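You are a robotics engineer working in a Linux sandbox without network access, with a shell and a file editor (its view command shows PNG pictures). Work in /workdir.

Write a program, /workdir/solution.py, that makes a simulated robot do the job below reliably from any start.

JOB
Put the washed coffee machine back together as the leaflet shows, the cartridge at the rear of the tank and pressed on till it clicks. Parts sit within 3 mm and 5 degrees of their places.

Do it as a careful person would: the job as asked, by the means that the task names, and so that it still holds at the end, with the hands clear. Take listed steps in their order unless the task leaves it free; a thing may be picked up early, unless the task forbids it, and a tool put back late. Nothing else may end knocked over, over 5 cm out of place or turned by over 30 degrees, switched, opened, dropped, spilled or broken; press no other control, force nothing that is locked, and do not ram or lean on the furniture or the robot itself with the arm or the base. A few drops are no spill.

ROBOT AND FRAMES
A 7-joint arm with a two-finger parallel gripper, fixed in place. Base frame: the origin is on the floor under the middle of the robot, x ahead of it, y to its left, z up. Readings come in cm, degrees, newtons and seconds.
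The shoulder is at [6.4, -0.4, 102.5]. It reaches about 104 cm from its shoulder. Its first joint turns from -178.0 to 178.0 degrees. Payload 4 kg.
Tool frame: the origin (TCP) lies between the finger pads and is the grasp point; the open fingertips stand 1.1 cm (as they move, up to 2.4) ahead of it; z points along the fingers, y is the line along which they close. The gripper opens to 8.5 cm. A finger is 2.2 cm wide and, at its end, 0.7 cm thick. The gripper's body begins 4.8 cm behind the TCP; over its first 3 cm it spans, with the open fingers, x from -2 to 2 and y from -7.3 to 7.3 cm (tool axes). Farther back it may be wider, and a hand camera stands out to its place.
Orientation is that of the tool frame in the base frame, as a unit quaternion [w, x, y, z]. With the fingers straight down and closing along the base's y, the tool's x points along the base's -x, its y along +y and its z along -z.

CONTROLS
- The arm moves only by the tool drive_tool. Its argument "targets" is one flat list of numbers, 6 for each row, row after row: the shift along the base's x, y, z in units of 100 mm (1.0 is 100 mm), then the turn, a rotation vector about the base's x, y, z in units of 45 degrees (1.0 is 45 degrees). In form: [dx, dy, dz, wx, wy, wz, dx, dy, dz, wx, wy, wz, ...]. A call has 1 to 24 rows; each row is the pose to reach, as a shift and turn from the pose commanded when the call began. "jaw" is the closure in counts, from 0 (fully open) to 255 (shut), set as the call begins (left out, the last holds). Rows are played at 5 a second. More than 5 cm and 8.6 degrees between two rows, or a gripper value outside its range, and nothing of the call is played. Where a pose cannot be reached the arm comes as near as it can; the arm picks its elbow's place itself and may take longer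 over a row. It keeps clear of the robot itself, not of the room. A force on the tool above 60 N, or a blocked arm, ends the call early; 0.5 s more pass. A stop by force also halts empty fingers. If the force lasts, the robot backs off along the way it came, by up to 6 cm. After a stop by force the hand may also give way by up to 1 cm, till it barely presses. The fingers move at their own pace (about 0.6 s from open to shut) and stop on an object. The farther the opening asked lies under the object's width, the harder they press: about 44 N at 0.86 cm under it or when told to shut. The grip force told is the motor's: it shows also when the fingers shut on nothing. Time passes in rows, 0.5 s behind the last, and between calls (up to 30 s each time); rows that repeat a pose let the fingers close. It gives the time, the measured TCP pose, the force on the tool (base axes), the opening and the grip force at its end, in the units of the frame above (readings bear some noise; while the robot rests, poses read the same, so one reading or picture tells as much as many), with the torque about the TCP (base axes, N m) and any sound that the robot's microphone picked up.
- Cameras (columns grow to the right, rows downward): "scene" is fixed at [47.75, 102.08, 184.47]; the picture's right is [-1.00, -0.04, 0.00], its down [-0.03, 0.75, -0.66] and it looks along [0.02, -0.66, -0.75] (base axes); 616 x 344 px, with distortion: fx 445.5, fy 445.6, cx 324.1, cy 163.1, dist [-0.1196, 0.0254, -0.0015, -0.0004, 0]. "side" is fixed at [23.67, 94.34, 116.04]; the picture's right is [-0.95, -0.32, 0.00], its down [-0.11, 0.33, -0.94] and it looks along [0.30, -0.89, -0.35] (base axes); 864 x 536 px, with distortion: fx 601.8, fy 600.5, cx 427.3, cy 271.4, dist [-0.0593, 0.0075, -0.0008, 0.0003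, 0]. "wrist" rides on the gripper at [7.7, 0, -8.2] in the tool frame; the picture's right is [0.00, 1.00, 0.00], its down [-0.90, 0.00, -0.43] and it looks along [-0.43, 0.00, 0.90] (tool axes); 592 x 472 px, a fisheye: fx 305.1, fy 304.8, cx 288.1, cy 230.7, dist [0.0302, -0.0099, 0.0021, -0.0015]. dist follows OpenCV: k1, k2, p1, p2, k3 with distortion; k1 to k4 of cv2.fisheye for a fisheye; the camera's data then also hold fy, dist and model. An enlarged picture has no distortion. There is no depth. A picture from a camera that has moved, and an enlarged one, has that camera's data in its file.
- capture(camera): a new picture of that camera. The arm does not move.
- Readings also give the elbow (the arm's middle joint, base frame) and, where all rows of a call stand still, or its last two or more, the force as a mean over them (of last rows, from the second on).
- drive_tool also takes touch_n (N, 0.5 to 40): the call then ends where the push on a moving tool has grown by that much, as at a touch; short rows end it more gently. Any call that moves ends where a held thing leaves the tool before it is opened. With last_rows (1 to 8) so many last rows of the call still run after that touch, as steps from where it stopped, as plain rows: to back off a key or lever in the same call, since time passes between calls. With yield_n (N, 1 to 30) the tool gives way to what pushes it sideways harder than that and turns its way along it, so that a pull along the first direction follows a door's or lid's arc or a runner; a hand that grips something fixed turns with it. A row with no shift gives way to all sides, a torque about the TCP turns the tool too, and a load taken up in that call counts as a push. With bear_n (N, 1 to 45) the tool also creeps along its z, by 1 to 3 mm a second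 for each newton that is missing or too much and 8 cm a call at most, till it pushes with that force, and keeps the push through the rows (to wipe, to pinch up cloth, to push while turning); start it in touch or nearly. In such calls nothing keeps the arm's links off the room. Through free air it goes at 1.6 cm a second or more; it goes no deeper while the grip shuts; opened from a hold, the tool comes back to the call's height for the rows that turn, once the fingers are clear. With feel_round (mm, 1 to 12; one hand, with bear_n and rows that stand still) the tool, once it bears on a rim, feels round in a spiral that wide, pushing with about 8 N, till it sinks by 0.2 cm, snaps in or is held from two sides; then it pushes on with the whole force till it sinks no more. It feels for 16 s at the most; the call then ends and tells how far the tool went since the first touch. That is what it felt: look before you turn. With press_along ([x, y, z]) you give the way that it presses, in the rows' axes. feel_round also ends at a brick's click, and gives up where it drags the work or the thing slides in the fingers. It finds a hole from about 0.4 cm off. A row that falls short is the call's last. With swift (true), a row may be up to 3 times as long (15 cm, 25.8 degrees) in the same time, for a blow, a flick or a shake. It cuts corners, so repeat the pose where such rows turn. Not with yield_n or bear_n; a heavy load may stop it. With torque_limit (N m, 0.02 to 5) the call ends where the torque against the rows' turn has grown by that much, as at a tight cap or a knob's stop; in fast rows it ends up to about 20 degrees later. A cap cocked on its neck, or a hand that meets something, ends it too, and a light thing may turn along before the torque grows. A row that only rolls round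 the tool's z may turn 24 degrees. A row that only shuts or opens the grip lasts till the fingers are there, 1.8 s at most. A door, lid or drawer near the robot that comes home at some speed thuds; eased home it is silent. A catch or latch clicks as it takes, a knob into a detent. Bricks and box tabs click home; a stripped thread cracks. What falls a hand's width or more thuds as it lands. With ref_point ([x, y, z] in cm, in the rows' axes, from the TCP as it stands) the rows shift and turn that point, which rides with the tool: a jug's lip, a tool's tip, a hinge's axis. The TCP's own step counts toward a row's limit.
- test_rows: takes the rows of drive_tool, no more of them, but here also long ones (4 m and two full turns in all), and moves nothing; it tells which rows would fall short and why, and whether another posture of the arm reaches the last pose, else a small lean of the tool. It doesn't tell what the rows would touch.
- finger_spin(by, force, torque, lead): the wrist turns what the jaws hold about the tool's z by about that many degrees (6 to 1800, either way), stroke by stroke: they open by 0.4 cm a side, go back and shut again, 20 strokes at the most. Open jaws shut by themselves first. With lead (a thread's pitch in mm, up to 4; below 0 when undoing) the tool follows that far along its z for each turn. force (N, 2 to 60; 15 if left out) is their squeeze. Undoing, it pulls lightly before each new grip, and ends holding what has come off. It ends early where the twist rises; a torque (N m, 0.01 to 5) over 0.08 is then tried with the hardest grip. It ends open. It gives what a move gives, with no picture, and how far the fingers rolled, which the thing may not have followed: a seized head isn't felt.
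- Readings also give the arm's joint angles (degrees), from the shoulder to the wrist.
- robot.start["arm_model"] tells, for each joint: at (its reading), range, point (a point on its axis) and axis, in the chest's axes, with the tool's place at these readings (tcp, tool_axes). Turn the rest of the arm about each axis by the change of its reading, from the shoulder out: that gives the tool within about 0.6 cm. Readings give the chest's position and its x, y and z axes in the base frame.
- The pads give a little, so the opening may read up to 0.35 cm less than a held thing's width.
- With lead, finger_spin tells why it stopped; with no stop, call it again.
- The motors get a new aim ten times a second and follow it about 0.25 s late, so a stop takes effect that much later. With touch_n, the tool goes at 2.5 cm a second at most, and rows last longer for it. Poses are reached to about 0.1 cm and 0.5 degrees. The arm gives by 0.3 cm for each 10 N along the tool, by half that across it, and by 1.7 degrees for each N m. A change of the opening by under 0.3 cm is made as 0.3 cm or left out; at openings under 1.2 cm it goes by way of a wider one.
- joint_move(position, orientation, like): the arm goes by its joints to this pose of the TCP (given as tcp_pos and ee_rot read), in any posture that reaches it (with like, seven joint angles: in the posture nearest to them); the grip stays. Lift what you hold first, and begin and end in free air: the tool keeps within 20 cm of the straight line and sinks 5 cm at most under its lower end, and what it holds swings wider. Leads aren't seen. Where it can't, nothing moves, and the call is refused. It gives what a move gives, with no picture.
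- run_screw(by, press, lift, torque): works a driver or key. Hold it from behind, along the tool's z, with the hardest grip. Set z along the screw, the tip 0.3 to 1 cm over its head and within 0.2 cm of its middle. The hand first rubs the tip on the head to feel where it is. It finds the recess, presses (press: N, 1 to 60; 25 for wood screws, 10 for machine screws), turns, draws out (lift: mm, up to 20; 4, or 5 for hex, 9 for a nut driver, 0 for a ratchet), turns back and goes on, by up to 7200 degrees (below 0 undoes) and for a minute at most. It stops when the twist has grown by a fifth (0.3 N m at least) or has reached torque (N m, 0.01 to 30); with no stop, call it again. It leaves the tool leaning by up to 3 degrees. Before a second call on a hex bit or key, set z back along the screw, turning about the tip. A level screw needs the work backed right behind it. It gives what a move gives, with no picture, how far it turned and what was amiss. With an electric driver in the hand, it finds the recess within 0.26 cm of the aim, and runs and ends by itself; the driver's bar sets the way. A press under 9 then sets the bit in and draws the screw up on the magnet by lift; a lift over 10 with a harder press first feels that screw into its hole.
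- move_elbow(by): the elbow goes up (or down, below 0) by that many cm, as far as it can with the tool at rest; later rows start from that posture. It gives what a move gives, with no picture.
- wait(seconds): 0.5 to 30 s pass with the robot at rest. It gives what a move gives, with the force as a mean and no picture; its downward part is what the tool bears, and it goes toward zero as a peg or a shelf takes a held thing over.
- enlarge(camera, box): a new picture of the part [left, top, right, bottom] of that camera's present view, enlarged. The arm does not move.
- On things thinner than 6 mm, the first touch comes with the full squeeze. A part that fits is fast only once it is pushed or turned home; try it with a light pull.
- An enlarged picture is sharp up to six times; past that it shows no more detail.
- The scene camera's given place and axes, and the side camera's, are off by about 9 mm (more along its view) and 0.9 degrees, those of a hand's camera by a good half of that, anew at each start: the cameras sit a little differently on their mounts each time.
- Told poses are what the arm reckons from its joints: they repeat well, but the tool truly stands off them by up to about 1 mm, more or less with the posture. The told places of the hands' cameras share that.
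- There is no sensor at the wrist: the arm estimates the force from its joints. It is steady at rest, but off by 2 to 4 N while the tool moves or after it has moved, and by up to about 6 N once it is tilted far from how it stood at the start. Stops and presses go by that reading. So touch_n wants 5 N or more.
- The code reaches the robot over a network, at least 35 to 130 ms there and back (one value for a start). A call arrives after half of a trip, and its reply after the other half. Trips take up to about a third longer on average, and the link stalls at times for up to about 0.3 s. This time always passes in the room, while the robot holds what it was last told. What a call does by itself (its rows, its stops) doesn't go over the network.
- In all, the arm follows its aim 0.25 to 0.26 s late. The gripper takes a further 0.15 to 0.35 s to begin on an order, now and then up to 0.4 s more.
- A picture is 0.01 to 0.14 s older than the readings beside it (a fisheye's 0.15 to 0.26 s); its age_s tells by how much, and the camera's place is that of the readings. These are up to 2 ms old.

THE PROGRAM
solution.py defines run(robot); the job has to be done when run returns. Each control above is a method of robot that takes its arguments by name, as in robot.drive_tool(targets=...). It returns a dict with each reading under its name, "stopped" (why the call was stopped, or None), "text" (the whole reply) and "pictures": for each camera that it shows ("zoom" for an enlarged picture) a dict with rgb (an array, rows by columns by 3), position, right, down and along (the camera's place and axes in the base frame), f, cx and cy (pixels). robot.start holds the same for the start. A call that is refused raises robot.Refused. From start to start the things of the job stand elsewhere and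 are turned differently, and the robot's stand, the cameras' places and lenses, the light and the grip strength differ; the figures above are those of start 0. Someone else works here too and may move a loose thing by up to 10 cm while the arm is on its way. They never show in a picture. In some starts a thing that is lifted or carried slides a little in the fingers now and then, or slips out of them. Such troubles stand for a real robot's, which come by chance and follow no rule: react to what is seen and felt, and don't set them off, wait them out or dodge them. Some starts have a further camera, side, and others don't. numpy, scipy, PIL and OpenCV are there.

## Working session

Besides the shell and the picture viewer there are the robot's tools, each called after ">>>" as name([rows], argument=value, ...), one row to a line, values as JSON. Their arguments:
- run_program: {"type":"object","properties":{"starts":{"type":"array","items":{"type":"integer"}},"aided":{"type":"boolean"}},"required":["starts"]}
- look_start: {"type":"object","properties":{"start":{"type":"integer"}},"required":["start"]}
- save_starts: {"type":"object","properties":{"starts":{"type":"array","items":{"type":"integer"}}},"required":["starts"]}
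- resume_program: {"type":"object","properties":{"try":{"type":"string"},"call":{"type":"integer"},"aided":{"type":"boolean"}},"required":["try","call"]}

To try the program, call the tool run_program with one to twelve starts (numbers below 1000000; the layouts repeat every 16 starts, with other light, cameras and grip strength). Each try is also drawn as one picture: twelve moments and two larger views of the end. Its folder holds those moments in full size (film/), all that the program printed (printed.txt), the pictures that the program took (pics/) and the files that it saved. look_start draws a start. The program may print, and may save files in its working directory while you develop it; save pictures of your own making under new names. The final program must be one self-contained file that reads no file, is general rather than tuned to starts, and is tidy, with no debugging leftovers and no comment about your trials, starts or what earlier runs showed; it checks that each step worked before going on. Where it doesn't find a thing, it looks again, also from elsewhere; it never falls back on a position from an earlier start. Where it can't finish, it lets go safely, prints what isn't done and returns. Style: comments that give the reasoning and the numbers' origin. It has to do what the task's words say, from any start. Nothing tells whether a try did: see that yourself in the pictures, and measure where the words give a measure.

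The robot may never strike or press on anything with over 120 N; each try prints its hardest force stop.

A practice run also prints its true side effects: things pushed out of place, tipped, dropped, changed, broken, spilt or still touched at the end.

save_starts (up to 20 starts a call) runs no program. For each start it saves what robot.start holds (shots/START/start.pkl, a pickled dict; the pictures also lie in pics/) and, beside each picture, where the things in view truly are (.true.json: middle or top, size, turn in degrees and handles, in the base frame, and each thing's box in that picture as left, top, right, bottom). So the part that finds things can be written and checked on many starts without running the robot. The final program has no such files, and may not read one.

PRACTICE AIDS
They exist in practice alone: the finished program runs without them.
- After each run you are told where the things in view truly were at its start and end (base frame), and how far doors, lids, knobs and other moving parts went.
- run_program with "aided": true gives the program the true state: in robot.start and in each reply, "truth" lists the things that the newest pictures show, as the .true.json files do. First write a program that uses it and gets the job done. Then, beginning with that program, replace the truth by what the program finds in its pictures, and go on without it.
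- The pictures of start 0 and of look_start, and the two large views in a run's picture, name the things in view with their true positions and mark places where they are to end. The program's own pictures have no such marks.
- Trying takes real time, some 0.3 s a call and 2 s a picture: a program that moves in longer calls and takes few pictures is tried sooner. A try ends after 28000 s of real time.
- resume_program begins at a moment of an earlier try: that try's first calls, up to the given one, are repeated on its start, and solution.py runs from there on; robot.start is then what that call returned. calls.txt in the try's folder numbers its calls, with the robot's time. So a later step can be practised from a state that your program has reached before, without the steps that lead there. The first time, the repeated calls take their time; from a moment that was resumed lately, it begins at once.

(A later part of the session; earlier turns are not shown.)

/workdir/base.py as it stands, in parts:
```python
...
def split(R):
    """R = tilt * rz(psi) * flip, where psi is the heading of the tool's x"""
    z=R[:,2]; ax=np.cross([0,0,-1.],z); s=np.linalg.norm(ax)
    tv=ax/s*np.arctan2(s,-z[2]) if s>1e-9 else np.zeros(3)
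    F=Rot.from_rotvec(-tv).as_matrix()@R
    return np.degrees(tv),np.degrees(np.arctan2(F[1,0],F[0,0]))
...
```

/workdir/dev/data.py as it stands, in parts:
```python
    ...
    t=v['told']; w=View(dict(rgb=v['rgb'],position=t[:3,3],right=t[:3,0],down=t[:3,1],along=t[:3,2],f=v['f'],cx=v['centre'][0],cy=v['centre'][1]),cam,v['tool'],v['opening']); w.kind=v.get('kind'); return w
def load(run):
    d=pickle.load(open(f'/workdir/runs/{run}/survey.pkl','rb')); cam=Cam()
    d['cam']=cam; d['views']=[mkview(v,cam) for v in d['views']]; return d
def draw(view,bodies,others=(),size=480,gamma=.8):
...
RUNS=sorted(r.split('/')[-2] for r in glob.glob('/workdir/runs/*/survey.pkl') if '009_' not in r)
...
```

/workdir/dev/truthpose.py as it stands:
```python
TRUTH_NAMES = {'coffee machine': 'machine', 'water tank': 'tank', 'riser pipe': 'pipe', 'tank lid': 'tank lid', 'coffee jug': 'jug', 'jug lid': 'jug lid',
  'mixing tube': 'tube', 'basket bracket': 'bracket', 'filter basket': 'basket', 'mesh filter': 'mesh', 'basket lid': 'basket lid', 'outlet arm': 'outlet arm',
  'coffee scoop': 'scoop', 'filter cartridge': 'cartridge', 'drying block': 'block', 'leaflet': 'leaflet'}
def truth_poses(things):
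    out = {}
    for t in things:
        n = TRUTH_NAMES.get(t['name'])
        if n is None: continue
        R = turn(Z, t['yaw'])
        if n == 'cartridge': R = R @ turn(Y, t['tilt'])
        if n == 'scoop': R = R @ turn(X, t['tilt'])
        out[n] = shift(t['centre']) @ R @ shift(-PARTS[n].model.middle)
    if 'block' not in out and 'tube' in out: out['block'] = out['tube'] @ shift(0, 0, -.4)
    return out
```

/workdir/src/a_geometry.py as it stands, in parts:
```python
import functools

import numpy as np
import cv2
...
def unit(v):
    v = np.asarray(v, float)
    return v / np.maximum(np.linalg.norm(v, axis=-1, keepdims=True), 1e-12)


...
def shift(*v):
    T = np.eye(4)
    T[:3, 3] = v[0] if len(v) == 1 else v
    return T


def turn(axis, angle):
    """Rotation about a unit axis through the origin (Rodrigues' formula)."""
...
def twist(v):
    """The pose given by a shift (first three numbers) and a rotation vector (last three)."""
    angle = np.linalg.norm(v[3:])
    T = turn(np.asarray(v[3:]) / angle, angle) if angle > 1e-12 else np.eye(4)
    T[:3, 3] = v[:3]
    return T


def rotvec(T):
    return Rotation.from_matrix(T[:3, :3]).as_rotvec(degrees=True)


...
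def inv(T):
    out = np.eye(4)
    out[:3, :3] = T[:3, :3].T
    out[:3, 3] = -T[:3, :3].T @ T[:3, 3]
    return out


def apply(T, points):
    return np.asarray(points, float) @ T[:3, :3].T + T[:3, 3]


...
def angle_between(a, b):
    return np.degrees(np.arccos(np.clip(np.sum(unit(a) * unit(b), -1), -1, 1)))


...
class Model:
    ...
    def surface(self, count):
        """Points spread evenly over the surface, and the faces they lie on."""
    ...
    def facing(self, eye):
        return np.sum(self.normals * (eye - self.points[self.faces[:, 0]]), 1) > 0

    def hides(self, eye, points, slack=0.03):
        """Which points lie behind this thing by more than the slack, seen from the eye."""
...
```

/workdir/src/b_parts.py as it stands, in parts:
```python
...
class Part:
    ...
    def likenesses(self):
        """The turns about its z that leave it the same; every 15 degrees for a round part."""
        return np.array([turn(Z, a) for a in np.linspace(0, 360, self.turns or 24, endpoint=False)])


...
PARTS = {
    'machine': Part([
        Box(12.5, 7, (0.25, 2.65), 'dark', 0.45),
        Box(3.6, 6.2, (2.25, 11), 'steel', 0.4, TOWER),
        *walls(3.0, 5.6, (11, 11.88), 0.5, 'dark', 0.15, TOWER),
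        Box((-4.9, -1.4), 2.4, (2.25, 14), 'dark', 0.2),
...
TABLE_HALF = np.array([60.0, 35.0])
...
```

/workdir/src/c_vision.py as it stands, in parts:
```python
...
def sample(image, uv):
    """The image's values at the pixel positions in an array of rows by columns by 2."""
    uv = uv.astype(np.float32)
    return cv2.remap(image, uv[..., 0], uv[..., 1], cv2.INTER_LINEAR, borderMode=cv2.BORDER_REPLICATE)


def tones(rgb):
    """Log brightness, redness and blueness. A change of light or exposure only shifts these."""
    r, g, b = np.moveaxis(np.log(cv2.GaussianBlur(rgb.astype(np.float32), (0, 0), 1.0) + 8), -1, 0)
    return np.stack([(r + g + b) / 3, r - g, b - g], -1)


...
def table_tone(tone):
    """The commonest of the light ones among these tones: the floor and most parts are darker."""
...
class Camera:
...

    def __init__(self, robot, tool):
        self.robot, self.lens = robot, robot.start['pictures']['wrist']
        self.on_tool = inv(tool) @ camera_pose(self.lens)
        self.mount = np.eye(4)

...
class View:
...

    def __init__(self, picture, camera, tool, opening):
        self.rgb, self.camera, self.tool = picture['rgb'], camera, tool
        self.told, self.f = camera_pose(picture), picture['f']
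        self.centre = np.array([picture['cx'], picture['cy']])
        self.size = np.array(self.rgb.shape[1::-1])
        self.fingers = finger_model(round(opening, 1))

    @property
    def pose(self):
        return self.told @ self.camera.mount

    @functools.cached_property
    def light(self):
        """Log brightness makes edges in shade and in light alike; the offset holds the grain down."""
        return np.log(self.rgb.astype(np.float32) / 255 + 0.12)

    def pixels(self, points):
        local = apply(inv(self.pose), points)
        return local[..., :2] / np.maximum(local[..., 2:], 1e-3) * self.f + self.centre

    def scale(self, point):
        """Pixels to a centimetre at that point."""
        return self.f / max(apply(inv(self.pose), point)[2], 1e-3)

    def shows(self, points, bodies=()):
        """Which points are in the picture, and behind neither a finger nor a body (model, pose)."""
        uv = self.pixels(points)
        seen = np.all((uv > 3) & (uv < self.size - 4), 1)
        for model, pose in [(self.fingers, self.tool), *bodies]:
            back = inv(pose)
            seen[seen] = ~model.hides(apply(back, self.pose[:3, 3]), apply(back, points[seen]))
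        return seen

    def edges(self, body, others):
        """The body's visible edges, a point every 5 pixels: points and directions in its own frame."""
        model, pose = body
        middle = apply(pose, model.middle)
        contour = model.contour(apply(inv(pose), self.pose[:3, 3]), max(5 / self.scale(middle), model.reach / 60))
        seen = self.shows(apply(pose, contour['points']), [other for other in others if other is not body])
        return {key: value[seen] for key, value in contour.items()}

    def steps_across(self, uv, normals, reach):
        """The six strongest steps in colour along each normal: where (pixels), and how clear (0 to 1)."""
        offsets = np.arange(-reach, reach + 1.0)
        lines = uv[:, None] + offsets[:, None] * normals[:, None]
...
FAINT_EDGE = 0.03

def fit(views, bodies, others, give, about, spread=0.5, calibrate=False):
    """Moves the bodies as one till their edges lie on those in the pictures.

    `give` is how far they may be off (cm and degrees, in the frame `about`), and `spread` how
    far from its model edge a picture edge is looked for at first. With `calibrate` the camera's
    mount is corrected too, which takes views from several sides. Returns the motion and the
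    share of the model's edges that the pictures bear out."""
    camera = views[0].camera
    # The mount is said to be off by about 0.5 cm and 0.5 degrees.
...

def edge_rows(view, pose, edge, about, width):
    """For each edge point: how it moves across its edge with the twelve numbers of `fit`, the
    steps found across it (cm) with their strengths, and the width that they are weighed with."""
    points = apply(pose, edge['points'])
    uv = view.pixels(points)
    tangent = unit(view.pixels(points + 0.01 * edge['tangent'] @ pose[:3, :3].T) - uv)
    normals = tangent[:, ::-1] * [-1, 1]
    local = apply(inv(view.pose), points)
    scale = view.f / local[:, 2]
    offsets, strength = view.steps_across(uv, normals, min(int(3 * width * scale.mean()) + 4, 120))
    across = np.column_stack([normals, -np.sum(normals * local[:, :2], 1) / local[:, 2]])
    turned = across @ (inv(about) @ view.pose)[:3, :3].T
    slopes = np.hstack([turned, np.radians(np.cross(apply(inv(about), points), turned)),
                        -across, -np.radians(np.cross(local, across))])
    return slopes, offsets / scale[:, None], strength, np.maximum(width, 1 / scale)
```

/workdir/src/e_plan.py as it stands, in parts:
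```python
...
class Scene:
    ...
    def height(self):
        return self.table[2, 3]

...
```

```bash
cd /workdir/dev && cat > t_col.py <<'EOF'
from data import *
exec(open('truthpose.py').read())
import json
fits=pickle.load(open('/workdir/tmp/fits.pkl','rb'))
stats={}
for run in RUNS:
    d=load(run); T=d['truth']; s=int(run.split('start')[1])
    th={}
    for f in glob.glob(f'/workdir/shots/{s}/pics/*.true.json'):
        for t in json.load(open(f))['things']: th[t['name']]=t
    P0=truth_poses(th.values())['machine']; m=PARTS['machine'].model
    if s in (0,6,7):
        for v in d['views'][:12]:
            r=[fit([v],[(m,P)],[],[1,1,.5,0,0,2],P,.6)[1] for P in (P0,T['machine'])]
            print(s,v.kind,np.round(r,2),np.round(np.linalg.norm(v.tool[:3,3]-apply(P0,m.middle)),1),np.round(v.tool[:3,3]-P0[:3,3]))
        continue
    d['cam'].mount,res=fits[run]
    B={n:(PARTS[n].model,p) for n,p in res.items()}
    for v in d['views']:
        tone=tones(v.rgb)
        g=np.stack(np.meshgrid(np.arange(-58,59,1.),np.arange(-33,34,1.),[0]),-1).reshape(-1,3); g=apply(d['table'],g); g=g[v.shows(g)]
        ref=table_tone(sample(tone,v.pixels(g)[None])[0])
        g=g[v.shows(g,list(B.values())+[(PARTS['leaflet'].model,T['leaflet'])]*('leaflet' in T) if 'leaflet' in T else list(B.values()))]
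        stats.setdefault('table',[]).append(sample(tone,v.pixels(g[::5])[None])[0]-ref)
        for n,(model,p) in B.items():
            pts,face=model.surface(300); w=apply(p,pts); ok=model.facing(apply(inv(p),v.pose[:3,3]))[face]
            ok[ok]=v.shows(w[ok],list(B.values()))
            if not ok.any(): continue
            t=sample(tone,v.pixels(w[ok])[None])[0]-ref
            for c in set(model.colours[face[ok]]): stats.setdefault(c+':'+n,[]).append(t[model.colours[face[ok]]==c])
for k in sorted(stats):
    a=np.concatenate(stats[k]); print(f'{k:20s}',len(a),*[np.percentile(a[:,i],[5,25,50,75,95]).round(2) for i in range(3)])
EOF
python3 t_col.py
```

```text
0 survey [0.84 0.15] 52.1 [-14.  37.  43.]
0 survey [0.83 0.18] 41.2 [-8. 18. 45.]
0 survey [0.82 0.2 ] 37.2 [-9. -1. 45.]
0 survey [0.78 0.2 ] 44.0 [-10. -23.  45.]
0 survey [0. 0.] 56.7 [-17. -42.  43.]
0 wide [0.81 0.23] 40.7 [-18.  -7.  45.]
0 calib [0.8  0.19] 26.5 [-6. -1. 34.]
0 calib [0.8  0.24] 26.6 [-12. -11.  30.]
0 calib [0.69 0.19] 26.5 [-11.  10.  31.]
0 calib [0.83 0.23] 26.5 [-3. -3. 35.]
0 calib [0.83 0.26] 26.5 [-14.   8.  30.]
0 basket [0. 0.] 38.3 [-22. -31.  17.]
6 survey [0.99 0.  ] 54.8 [-10. -42.  43.]
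6 survey [0.83 0.28] 42.9 [ -3. -23.  45.]
6 survey [0.87 0.27] 36.3 [-3. -3. 45.]
6 survey [0.86 0.28] 38.7 [-10.  15.  43.]
6 survey [0.   0.09] 41.4 [-12.  21.  42.]
6 wide [0.86 0.24] 38.7 [-11.  -8.  45.]
6 calib [0.88 0.27] 26.5 [-6. -1. 34.]
6 calib [0.8  0.27] 26.8 [-17.   3.  29.]
6 calib [0.88 0.3 ] 26.8 [-13. -11.  30.]
6 calib [0.88 0.21] 26.7 [-15.  -7.  29.]
6 calib [0.87 0.23] 25.5 [-7.  8. 32.]
6 basket [0. 0.] 45.7 [-23. -39.  17.]
7 survey [0.94 0.69] 50.4 [ 16. -33.  43.]
7 survey [0.88 0.24] 40.8 [  8. -18.  45.]
7 survey [0.88 0.19] 36.5 [-6. -3. 45.]
7 survey [0.87 0.17] 43.4 [-21.  12.  45.]
7 survey [0. 0.] 56.9 [-40.  22.  43.]
7 wide [0.83 0.31] 42.7 [-7. -3. 51.]
7 calib [0.87 0.2 ] 26.4 [-4. -5. 34.]
7 calib [0.84 0.22] 26.6 [  3. -14.  31.]
7 calib [0.84 0.2 ] 26.5 [-15.  -6.  30.]
7 calib [0.89 0.15] 26.5 [ -9. -14.  30.]
7 calib [0.89 0.2 ] 26.7 [-12.  10.  30.]
7 basket [0. 0.] 38.4 [  1. -38.  17.]
blue:cartridge       1062 [-0.91 -0.71 -0.52 -0.37 -0.17] [-0.59 -0.49 -0.38 -0.22 -0.08] [0.14 0.29 0.41 0.46 0.49]
brown:basket         2623 [-2.26 -1.88 -1.46 -0.92 -0.5 ] [0.04 0.12 0.28 0.41 0.47] [-0.33 -0.22 -0.11 -0.02  0.05]
dark:basket lid      3472 [-2.1  -1.59 -1.29 -1.07 -0.61] [-0.08 -0.05 -0.04 -0.02  0.01] [0.02 0.08 0.11 0.13 0.17]
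dark:bracket         5009 [-1.83 -1.28 -1.05 -0.76 -0.44] [-0.05 -0.02 -0.01  0.    0.02] [-0.02  0.01  0.05  0.08  0.13]
dark:jug             801 [-1.39 -1.02 -0.74 -0.57 -0.38] [-0.1  -0.07 -0.04 -0.01  0.01] [-0.01  0.02  0.04  0.06  0.1 ]
dark:jug lid         2941 [-1.76 -1.39 -1.25 -1.12 -0.62] [-0.07 -0.05 -0.04 -0.02  0.01] [0.01 0.08 0.11 0.13 0.15]
dark:machine         2849 [-2.21 -1.42 -1.12 -0.82 -0.46] [-0.08 -0.05 -0.03 -0.01  0.01] [0.01 0.07 0.1  0.12 0.17]
dark:mesh            258 [-2.21 -1.8  -1.37 -0.97 -0.52] [-0.03  0.13  0.23  0.29  0.38] [-1.07 -0.86 -0.6  -0.2   0.1 ]
dark:outlet arm      201 [-1.43 -1.1  -0.8  -0.45 -0.22] [-0.03 -0.01  0.    0.01  0.03] [-0.04 -0.02 -0.01  0.01  0.06]
dark:tank            61 [-1.57 -1.42 -1.24 -1.06 -0.82] [-0.11 -0.09 -0.05 -0.03 -0.02] [0.03 0.07 0.1  0.12 0.14]
dark:tank lid        2021 [-1.64 -1.27 -1.1  -0.91 -0.65] [-0.05 -0.03 -0.02 -0.01  0.01] [0.01 0.06 0.08 0.1  0.13]
glass:jug            3732 [-0.58 -0.42 -0.35 -0.26 -0.14] [-0.11 -0.08 -0.06 -0.04 -0.01] [-0.    0.01  0.03  0.05  0.07]
gold:mesh            4210 [-1.73 -1.58 -1.34 -0.76 -0.22] [0.13 0.24 0.39 0.5  0.56] [-1.5  -1.29 -1.11 -0.91 -0.32]
red:outlet arm       66 [-1.43 -1.09 -0.74 -0.4  -0.17] [-0.01  0.01  0.05  0.13  0.41] [-0.04 -0.02 -0.    0.02  0.05]
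red:tube             2504 [-1.31 -0.98 -0.73 -0.41  0.04] [0.   0.26 0.55 0.77 1.03] [-0.07 -0.02  0.    0.03  0.05]
steel:machine        1297 [-1.67 -0.73 -0.41 -0.15  0.38] [-0.05 -0.03 -0.02 -0.    0.01] [-0.    0.01  0.05  0.09  0.12]
steel:outlet arm     3724 [-0.73 -0.35  0.03  0.28  0.49] [-0.05 -0.03 -0.03 -0.02  0.01] [0.   0.04 0.08 0.09 0.11]
steel:pipe           2259 [-0.63 -0.44 -0.29 -0.2   0.05] [-0.03 -0.01 -0.01 -0.    0.  ] [-0.    0.02  0.03  0.04  0.07]
table                27478 [-0.36 -0.06  0.01  0.05  0.13] [-0.01 -0.    0.    0.    0.01] [-0.02 -0.01 -0.    0.    0.02]
teal:tank            4041 [-1.   -0.79 -0.69 -0.59 -0.35] [-0.21 -0.16 -0.12 -0.08 -0.03] [0.04 0.08 0.12 0.14 0.17]
white:block          3013 [-0.63 -0.36 -0.11  0.08  0.22] [-0.02 -0.01 -0.01 -0.    0.01] [-0.01  0.02  0.03  0.04  0.06]
white:cartridge      3458 [-0.77 -0.3  -0.05  0.11  0.2 ] [-0.03 -0.02 -0.01 -0.    0.01] [-0.02  0.01  0.03  0.05  0.07]
white:scoop          4951 [-0.62 -0.31 -0.13  0.05  0.16] [-0.02 -0.01 -0.01  0.    0.01] [-0.01  0.01  0.03  0.04  0.05]
white:tank           2 [-0.65 -0.56 -0.45 -0.33 -0.24] [-0.13 -0.11 -0.09 -0.06 -0.05] [0.07 0.09 0.1  0.12 0.13]
```

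```bash
cd /workdir && python3 - <<'EOF'
s=open('src/c_vision.py').read()
a=s.index('def fit(views'); b=s.index('def edge_rows')
s=s[:a]+'''class Guess:
    """Bodies (model, pose) that move as one, and how far they may be off: `give` holds cm and
    degrees along and about the axes of the frame `about`. `fit` corrects the poses, and sets
    `support` to the share of their edges that the pictures bear out."""

    def __init__(self, bodies, give, about):
        self.bodies, self.give, self.about = list(bodies), np.array(give, float), about
        self.motion, self.support, self.count = np.eye(4), 0.0, 0

    @property
    def pose(self):
        return self.bodies[0][1]

    def move(self, motion):
        self.bodies = [(model, motion @ pose) for model, pose in self.bodies]
        self.about, self.motion = motion @ self.about, motion @ self.motion


def fit(views, guesses, others, spread=0.5, calibrate=False):
    """Moves the guesses till their edges lie on those in the pictures; `others` may hide them.
    `spread` is how far from its model edge a picture edge is looked for at first (cm). With
    `calibrate`, which takes views from several sides, the camera's mount and the height that
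    all the guesses stand at are corrected too."""
    camera = views[0].camera
    # The mount is said to be off by about 0.5 cm and 0.5 degrees.
    give = np.concatenate([guess.give for guess in guesses] + [calibrate * np.r_[[0.6] * 6, 2.0]])
    weights, total = 1 / np.maximum(give, 1e-4) ** 2, np.zeros(len(give))
    for step, width in enumerate(np.geomspace(spread, 0.04, 4 + int(4 * spread ** 0.5 * (1 + calibrate)))):
        if step % 2 == 0:
            bodies = [body for guess in guesses for body in guess.bodies] + others
            edges = [(view, g, b, view.edges(body, bodies)) for view in views
                     for g, guess in enumerate(guesses) for b, body in enumerate(guess.bodies) if view.nears(body)]
        rows = []
        for view, g, b, edge in edges:
            if len(edge['points']) > 3:
                own, common, *found = edge_rows(view, guesses[g].bodies[b][1], edge, guesses[g].about, width)
                slopes = np.zeros((len(own), len(give)))
                slopes[:, 6 * g:6 * g + 6], slopes[:, -7:] = own, common
                rows.append((slopes, *found, np.full(len(own), g)))
        if not rows:
            return
        slopes, offsets, strength, widths, owner = (np.concatenate(column) for column in zip(*rows))
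        clear = strength ** 2 / (strength ** 2 + FAINT_EDGE ** 2)
        change = np.zeros(len(give))
        for _ in range(4):
            # Each point weighs the steps near it, strong ones more, against having no edge at all.
            nearness = np.exp(-0.5 * ((offsets - (slopes @ change)[:, None]) / widths[:, None]) ** 2)
            belief = clear * (1 + np.minimum(strength / 0.1, 2)) * nearness
            belief /= belief.sum(1, keepdims=True) + 0.15
            # Neighbouring points share their errors, so ten of them count as one.
            weighted = slopes.T / widths ** 2 / 10
            change = np.linalg.solve(weighted * belief.sum(1) @ slopes + np.diag(weights),
                                     weighted @ np.sum(belief * offsets, 1) - weights * total)
        total += change
        borne_out = np.max(clear * nearness ** 0.5, 1)
        for g, guess in enumerate(guesses):
            guess.move(shift(0, 0, change[-1]) @ guess.about @ twist(change[6 * g:6 * g + 6]) @ inv(guess.about))
            guess.count = np.sum(owner == g)
            # A few points prove little: ten without an edge are counted in.
            guess.support = borne_out[owner == g].sum() / (guess.count + 10)
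        if calibrate:
            camera.mount = camera.mount @ twist(change[-7:-1])


'''+s[b:]
a=s.index('    slopes = np.hstack([turned')
s=s[:a]+'''    own = np.hstack([turned, np.radians(np.cross(apply(inv(about), points), turned))])
    common = np.column_stack([-across, -np.radians(np.cross(local, across)), across @ view.pose[2, :3]])
    return own, common, offsets / scale[:, None], strength, np.maximum(width, 1 / scale)


# ----------------------------------------------------------------------------------------
# Searching pictures for a part.
# ----------------------------------------------------------------------------------------
# The parts' colours as ranges of the three tones less the table's, from pictures in varied light.
COLOURS = {
    'dark': [(-9, -0.6), (-0.09, 0.02), (-0.02, 0.2)],
    'brown': [(-9, -0.5), (0.08, 0.55), (-0.4, 0.02)],
    'gold': [(-9, 9), (0.05, 0.7), (-9, -0.45)],
    'red': [(-1.5, 9), (0.22, 9), (-0.15, 0.15)],
    'blue': [(-1.5, 9), (-9, -0.16), (0.2, 9)],
    'teal': [(-1.1, -0.3), (-0.25, -0.06), (0.03, 0.2)],
    'glass': [(-0.7, -0.1), (-0.14, -0.03), (0.0, 0.08)],
    'steel': [(-0.9, 9), (-0.06, 0.005), (0.025, 0.13)],
    'white': [(-0.7, 9), (-0.035, 0.005), (0.025, 0.08)],
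    'paper': [(-1.5, 9), (-0.06, 0.03), (0.025, 0.13)],
}
DIRECTIONS = 8
# A search covers tiles of this many cells to either side; a cell is a 22nd of the part's reach.
TILE = 20


def colour_match(tone, colour):
    """1 inside the colour's ranges, falling to 0 a little outside them."""
    low, high = np.array(COLOURS[colour], np.float32).T
    outside = np.maximum(low - tone, tone - high) / np.array([0.25, 0.03, 0.02], np.float32)
    return np.clip(1 - outside.max(-1), 0, 1)


def colour_support(views, body, others):
    """The share of the body's visible surface that has its colour in the pictures."""
    model, pose = body
    points, face = model.surface(300)
    points, matches = apply(pose, points), [np.zeros(3)]
    for view in filter(lambda view: view.nears(body), views):
        seen = model.facing(apply(inv(pose), view.pose[:3, 3]))[face]
        seen[seen] = view.shows(points[seen], [body, *others])
        tone = sample(view.tone, view.pixels(points)[None])[0]
        matches += [colour_match(tone[seen & (model.colours[face] == colour)], colour)
                    for colour in set(model.colours)]
    return float(np.concatenate(matches).mean())


def feature_maps(view, level):
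    """The picture, shrunk by 2 ** (level / 2), as maps of how well each spot suits an edge of
    each direction, each colour, and the lack of each colour (0 to 100)."""
    if level not in view.maps:
        size = tuple(np.round(view.size / 2 ** (level / 2)).astype(int))
        light = cv2.resize(view.light, size, interpolation=cv2.INTER_AREA)
        gx, gy = (cv2.Sobel(light, cv2.CV_32F, *order) / 8 for order in ((1, 0), (0, 1)))
        power = np.sum(gx ** 2 + gy ** 2, -1)
        maps = []
        for angle in np.arange(DIRECTIONS) * np.pi / DIRECTIONS:
            share = np.sum((gx * np.cos(angle) + gy * np.sin(angle)) ** 2, -1) / (power + 1e-9)
            edge = cv2.dilate(share ** 3 * power / (power + (1.5 * FAINT_EDGE) ** 2), np.ones((3, 3)))
            # Where there are edges all round, as in print, one more means little.
            maps.append(edge - 0.5 * cv2.blur(edge, (15, 15)))
        tone = cv2.resize(view.tone, size, interpolation=cv2.INTER_AREA)
        colours = [colour_match(tone, colour) for colour in COLOURS]
        maps = (100 * np.clip(maps + colours + [1 - colour for colour in colours], 0, 1)).astype(np.uint8)
        view.maps[level] = np.pad(maps, ((0, 0), (2 * TILE + 1,) * 2, (2 * TILE + 1,) * 2), constant_values=20)
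    return view.maps[level]


@functools.lru_cache(maxsize=None)
def template(model, direction):
    """A model as seen from a direction: 64 edge points, their directions, and 48 points for
    colour with their maps' numbers, the last 16 of them just outside the outline."""
    eye = model.middle + 6 * model.reach * unit(direction)
    contour = model.contour(eye, model.reach / 25)
    points, face = model.surface(400)
    seen = model.facing(eye)[face] & ~model.hides(eye, points)
    beside = contour['points'] + contour['out'] * model.reach / 8
    free = ~model.hides(eye, beside + model.reach * unit(beside - eye) * 2)

    def evenly(among, count):
        return np.flatnonzero(among)[np.linspace(0, np.sum(among) - 1, count).astype(int)]

    edge, inside, outside = evenly(np.ones(len(free)), 64), evenly(seen, 32), evenly(free, 16)
    maps = [DIRECTIONS + list(COLOURS).index(model.colours[f]) for f in np.r_[face[inside], contour['face'][outside]]]
    return (contour['points'][edge], contour['tangent'][edge], np.concatenate([points[inside], beside[outside]]),
            np.array(maps) + len(COLOURS) * (np.arange(48) >= 32))


def match_tile(view, model, poses, cell):
    """Slides the pictures of a model at these poses over a tile. Returns the best score and pose."""
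    middle = apply(poses[0], model.middle)
    level = max(0, round(2 * np.log2(cell * view.scale(middle))))
    maps, zoom = feature_maps(view, level), 2 ** (level / 2)
    sights = np.einsum('nji,j->ni', poses[:, :3, :3], unit(view.pose[:3, 3] - middle))
    points, tangents, spots, spot_maps = (np.array(column) for column in zip(
        *[template(model, tuple(np.round(3 * sight))) for sight in sights]))

    def pixels(local):
        return view.pixels(local @ poses[:, :3, :3].transpose(0, 2, 1) + poses[:, None, :3, 3])

    run = pixels(points + 0.01 * tangents) - pixels(points)
    edge_maps = np.round(np.arctan2(run[..., 0], -run[..., 1]) / np.pi * DIRECTIONS).astype(int) % DIRECTIONS
    windows = np.lib.stride_tricks.sliding_window_view(maps, (2 * TILE + 1,) * 2, axis=(1, 2))
    corner = np.round((pixels(np.concatenate([points, spots], 1)) + 0.5) / zoom + TILE + 0.5).astype(int)
    corner = np.clip(corner, 0, np.array(windows.shape[2:0:-1]) - 1)
    scores = windows[np.hstack([edge_maps, spot_maps]), corner[..., 1], corner[..., 0]].sum(1, dtype=np.uint16)
    best, row, column = np.unravel_index(scores.argmax(), scores.shape)
    found = view.point_at(view.pixels(middle) + zoom * (np.array([column, row]) - TILE), middle[2])
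    return scores.max() / 100 / corner.shape[1], shift(found - middle) @ poses[best]


def search(views, part, rests, around, radius, table):
    """Rough poses of a part resting on the table within the radius, the best first."""
    model = part.model
    cell = max(model.reach / 22, 0.17)
    pitch = 1.8 * TILE * cell
    span = np.arange(-np.ceil(radius / pitch - 0.5), np.ceil(radius / pitch - 0.5) + 1) * pitch
    found = []
    for rest in rests:
        # Turning an upright part by a turn that leaves it the same shows nothing new.
        turns = part.turns if abs(rest[2, 2]) > 0.99 else 1
        turned = np.array([turn(Z, yaw) @ rest for yaw in (np.arange(0, 360 / turns, 7.5) if turns else [0])])
        for x, y in itertools.product(span, span):
            spot = apply(inv(table), around)[:2] + (x, y)
            if np.hypot(x, y) < radius + pitch / 2 and np.all(np.abs(spot) < TABLE_HALF + pitch / 4):
                poses = shift(apply(table, (*spot, 0))) @ turned
                middle = apply(poses[0], model.middle)
                found += [match_tile(view, model, poses, cell) for view in views
                          if view.nears((model, poses[0]), pitch / 2 - model.reach)
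                          and view.scale(middle) * cell > 0.7]
    return [pose for _, pose in sorted(found, key=lambda match: -match[0])]
'''
s=s.replace('''def edge_rows(view, pose, edge, about, width):
    """For each edge point: how it moves across its edge with the twelve numbers of `fit`, the
    steps found across it (cm) with their strengths, and the width that they are weighed with."""''','''def edge_rows(view, pose, edge, about, width):
    """For each edge point: how it moves across its edge with its body's pose, and with the mount
    and the height; the steps found across it (cm), their strengths, and the width they count in."""''')
s=s.replace('''    def __init__(self, picture, camera, tool, opening):
        self.rgb, self.camera, self.tool = picture['rgb'], camera, tool
''','''    def __init__(self, picture, camera, tool, opening):
        self.rgb, self.camera, self.tool, self.maps = picture['rgb'], camera, tool, {}
''')
s=s.replace('''    def pixels(self, points):
        local = apply(inv(self.pose), points)
        return''','''    @functools.cached_property
    def tone(self):
        """The picture's tones less those of the table in it."""
        tone = tones(self.rgb)
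        uv = np.stack(np.meshgrid(*[np.arange(4, size, 8) for size in self.size]), -1).reshape(-1, 2)
        table = self.camera.table
        spots = apply(inv(table), self.point_at(uv, table[2, 3]))
        uv = uv[np.all(np.abs(spots[:, :2]) < TABLE_HALF, 1)] if np.mean(np.abs(spots[:, :2]) < TABLE_HALF) > 0.6 else uv
        return tone - table_tone(tone[uv[:, 1], uv[:, 0]]).astype(np.float32)

    def point_at(self, uv, height):
        """Where the rays through these pixels reach that height."""
        pose = self.pose
        rays = (uv - self.centre) / self.f @ pose[:3, :2].T + pose[:3, 2]
        return pose[:3, 3] + rays * (height - pose[2, 3]) / np.minimum(rays[..., 2:], -1e-3)

    def nears(self, body, more=0.0):
        """Whether the ball round a body, made larger by `more`, reaches into the picture."""
        middle = apply(body[1], body[0].middle)
        scale = self.scale(middle)
        off = np.abs(self.pixels(middle) - self.size / 2) - self.size / 2
        return scale < self.f / 3 and off.max() < (body[0].reach + more) * scale

    def pixels(self, points):
        local = apply(inv(self.pose), points)
        return''')
s=s.replace('''    def __init__(self, robot, tool):
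        self.robot, self.lens = robot, robot.start['pictures']['wrist']''','''    def __init__(self, robot, tool, table):
        self.robot, self.lens, self.table = robot, robot.start['pictures']['wrist'], table''')
open('src/c_vision.py','w').write(s)
s=open('src/a_geometry.py').read().replace('import functools\n','import functools\nimport itertools\n')
open('src/a_geometry.py','w').write(s)
s=open('dev/data.py').read()
s=s.replace("d['cam']=cam;","cam.table=d['table']; d['cam']=cam; d['start']=start_truth(int(run.split('start')[1]));")
s=s.replace("def load(run)","""exec(open('/workdir/dev/truthpose.py').read())
import json
def start_truth(s):
    th={}
    for f in glob.glob(f'/workdir/shots/{s%16}/pics/*.true.json'):
        for t in json.load(open(f))['things']: th[t['name']]=t
    return truth_poses(th.values())
def load(run)""")
open('dev/data.py','w').write(s)
EOF
cat > dev/t_search.py <<'EOF'
from data import *
def err(n,P,Q):
    m=PARTS[n].model; e=np.linalg.norm(apply(P,m.middle)[:2]-apply(Q,m.middle)[:2])
    if PARTS[n].turns==0: a=angle_between(P[:3,2],Q[:3,2])
    else: a=min(np.linalg.norm(rotvec(inv(Q)@P@S)) for S in PARTS[n].likenesses())
    return e,a
for run in RUNS:
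    d=load(run); T=d['start']; sv=[v for v in d['views'] if v.kind=='survey']; line=''; t0=time.time()
    for n in PARTS:
        if n in ('pipe','tube') or n not in T: continue
        c=search(sv if n!='leaflet' else [v for v in d['views'] if v.kind=='wide'],PARTS[n],PARTS[n].rests[:1],d['table'][:3,3],70,d['table'])
        E=[err(n,P,T[n]) for P in c[:40]]
        k=[i for i,(e,a) in enumerate(E) if e<2.0 and (a<15 or (a>165 and n in('tank','outlet arm')))]
        line+=f'{n}:{k[0] if k else None}({E[k[0]][0]:.1f},{E[k[0]][1]:.0f}) ' if k else f'{n}:NONE{np.round(E[0],1)} '
    print(run,round(time.time()-t0,1),line)
EOF
cd dev && python3 t_search.py
```

```text
010_start0 7.4 machine:1(1.0,0) block:0(0.8,0) tank:0(0.9,2) cartridge:0(0.8,2) tank lid:0(0.7,1) jug:0(1.1,3) jug lid:0(1.0,0) bracket:0(1.2,1) basket:0(1.0,0) mesh:0(0.9,0) basket lid:0(0.9,0) scoop:0(0.7,2) outlet arm:0(1.1,2) 
010_start12 6.2 machine:0(1.7,1) block:0(0.3,5) tank:0(0.2,180) cartridge:0(0.7,1) tank lid:0(0.4,0) jug:0(0.7,0) jug lid:0(0.5,0) bracket:0(0.3,7) basket:0(0.2,0) mesh:0(0.4,0) basket lid:0(0.6,0) scoop:0(0.5,4) outlet arm:0(0.1,3) 
010_start3 5.9 machine:0(0.5,3) block:0(0.6,4) tank:0(0.8,0) cartridge:0(0.9,1) tank lid:0(0.6,4) jug:0(0.5,1) jug lid:0(1.0,0) bracket:0(0.6,0) basket:0(0.8,0) mesh:0(0.4,0) basket lid:0(0.7,0) scoop:0(0.9,1) outlet arm:0(0.7,177) 
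010_start5 6.0 machine:0(1.5,8) block:0(0.5,3) tank:0(0.7,180) cartridge:0(0.6,2) tank lid:0(0.5,2) jug:0(0.4,3) jug lid:0(0.4,0) bracket:0(0.7,3) basket:0(0.7,0) mesh:0(0.3,0) basket lid:0(0.8,0) scoop:0(0.7,0) outlet arm:0(0.7,180) 
010_start6 6.1 machine:0(0.6,6) block:0(0.7,2) tank:0(0.6,178) cartridge:0(0.2,2) tank lid:0(0.7,0) jug:0(0.3,5) jug lid:0(0.2,0) bracket:0(0.0,2) basket:0(0.2,0) mesh:0(0.2,0) basket lid:0(0.3,0) scoop:0(0.0,5) outlet arm:0(0.1,174) 
010_start7 6.2 machine:1(1.4,4) block:0(0.2,1) tank:0(0.4,3) cartridge:0(0.8,2) tank lid:0(0.4,0) jug:0(0.1,2) jug lid:0(0.5,0) bracket:0(0.6,4) basket:0(0.6,0) mesh:0(0.2,0) basket lid:0(0.5,0) scoop:0(0.7,5) outlet arm:0(0.9,178) 
010_start8 5.8 machine:1(1.1,1) block:0(1.4,2) tank:0(1.3,4) cartridge:0(1.2,5) tank lid:0(0.7,4) jug:1(1.2,3) jug lid:0(1.3,0) bracket:0(1.8,1) basket:0(1.2,0) mesh:0(1.2,0) basket lid:0(0.9,0) scoop:0(1.4,1) outlet arm:0(1.3,0) 
010_start9 5.6 machine:0(1.8,10) block:0(0.4,1) tank:0(0.2,1) cartridge:0(0.4,2) tank lid:0(0.3,1) jug:0(0.2,1) jug lid:0(0.6,0) bracket:0(0.3,1) basket:0(0.7,0) mesh:0(0.5,0) basket lid:0(0.3,0) scoop:0(0.2,1) outlet arm:0(0.7,178) 
```

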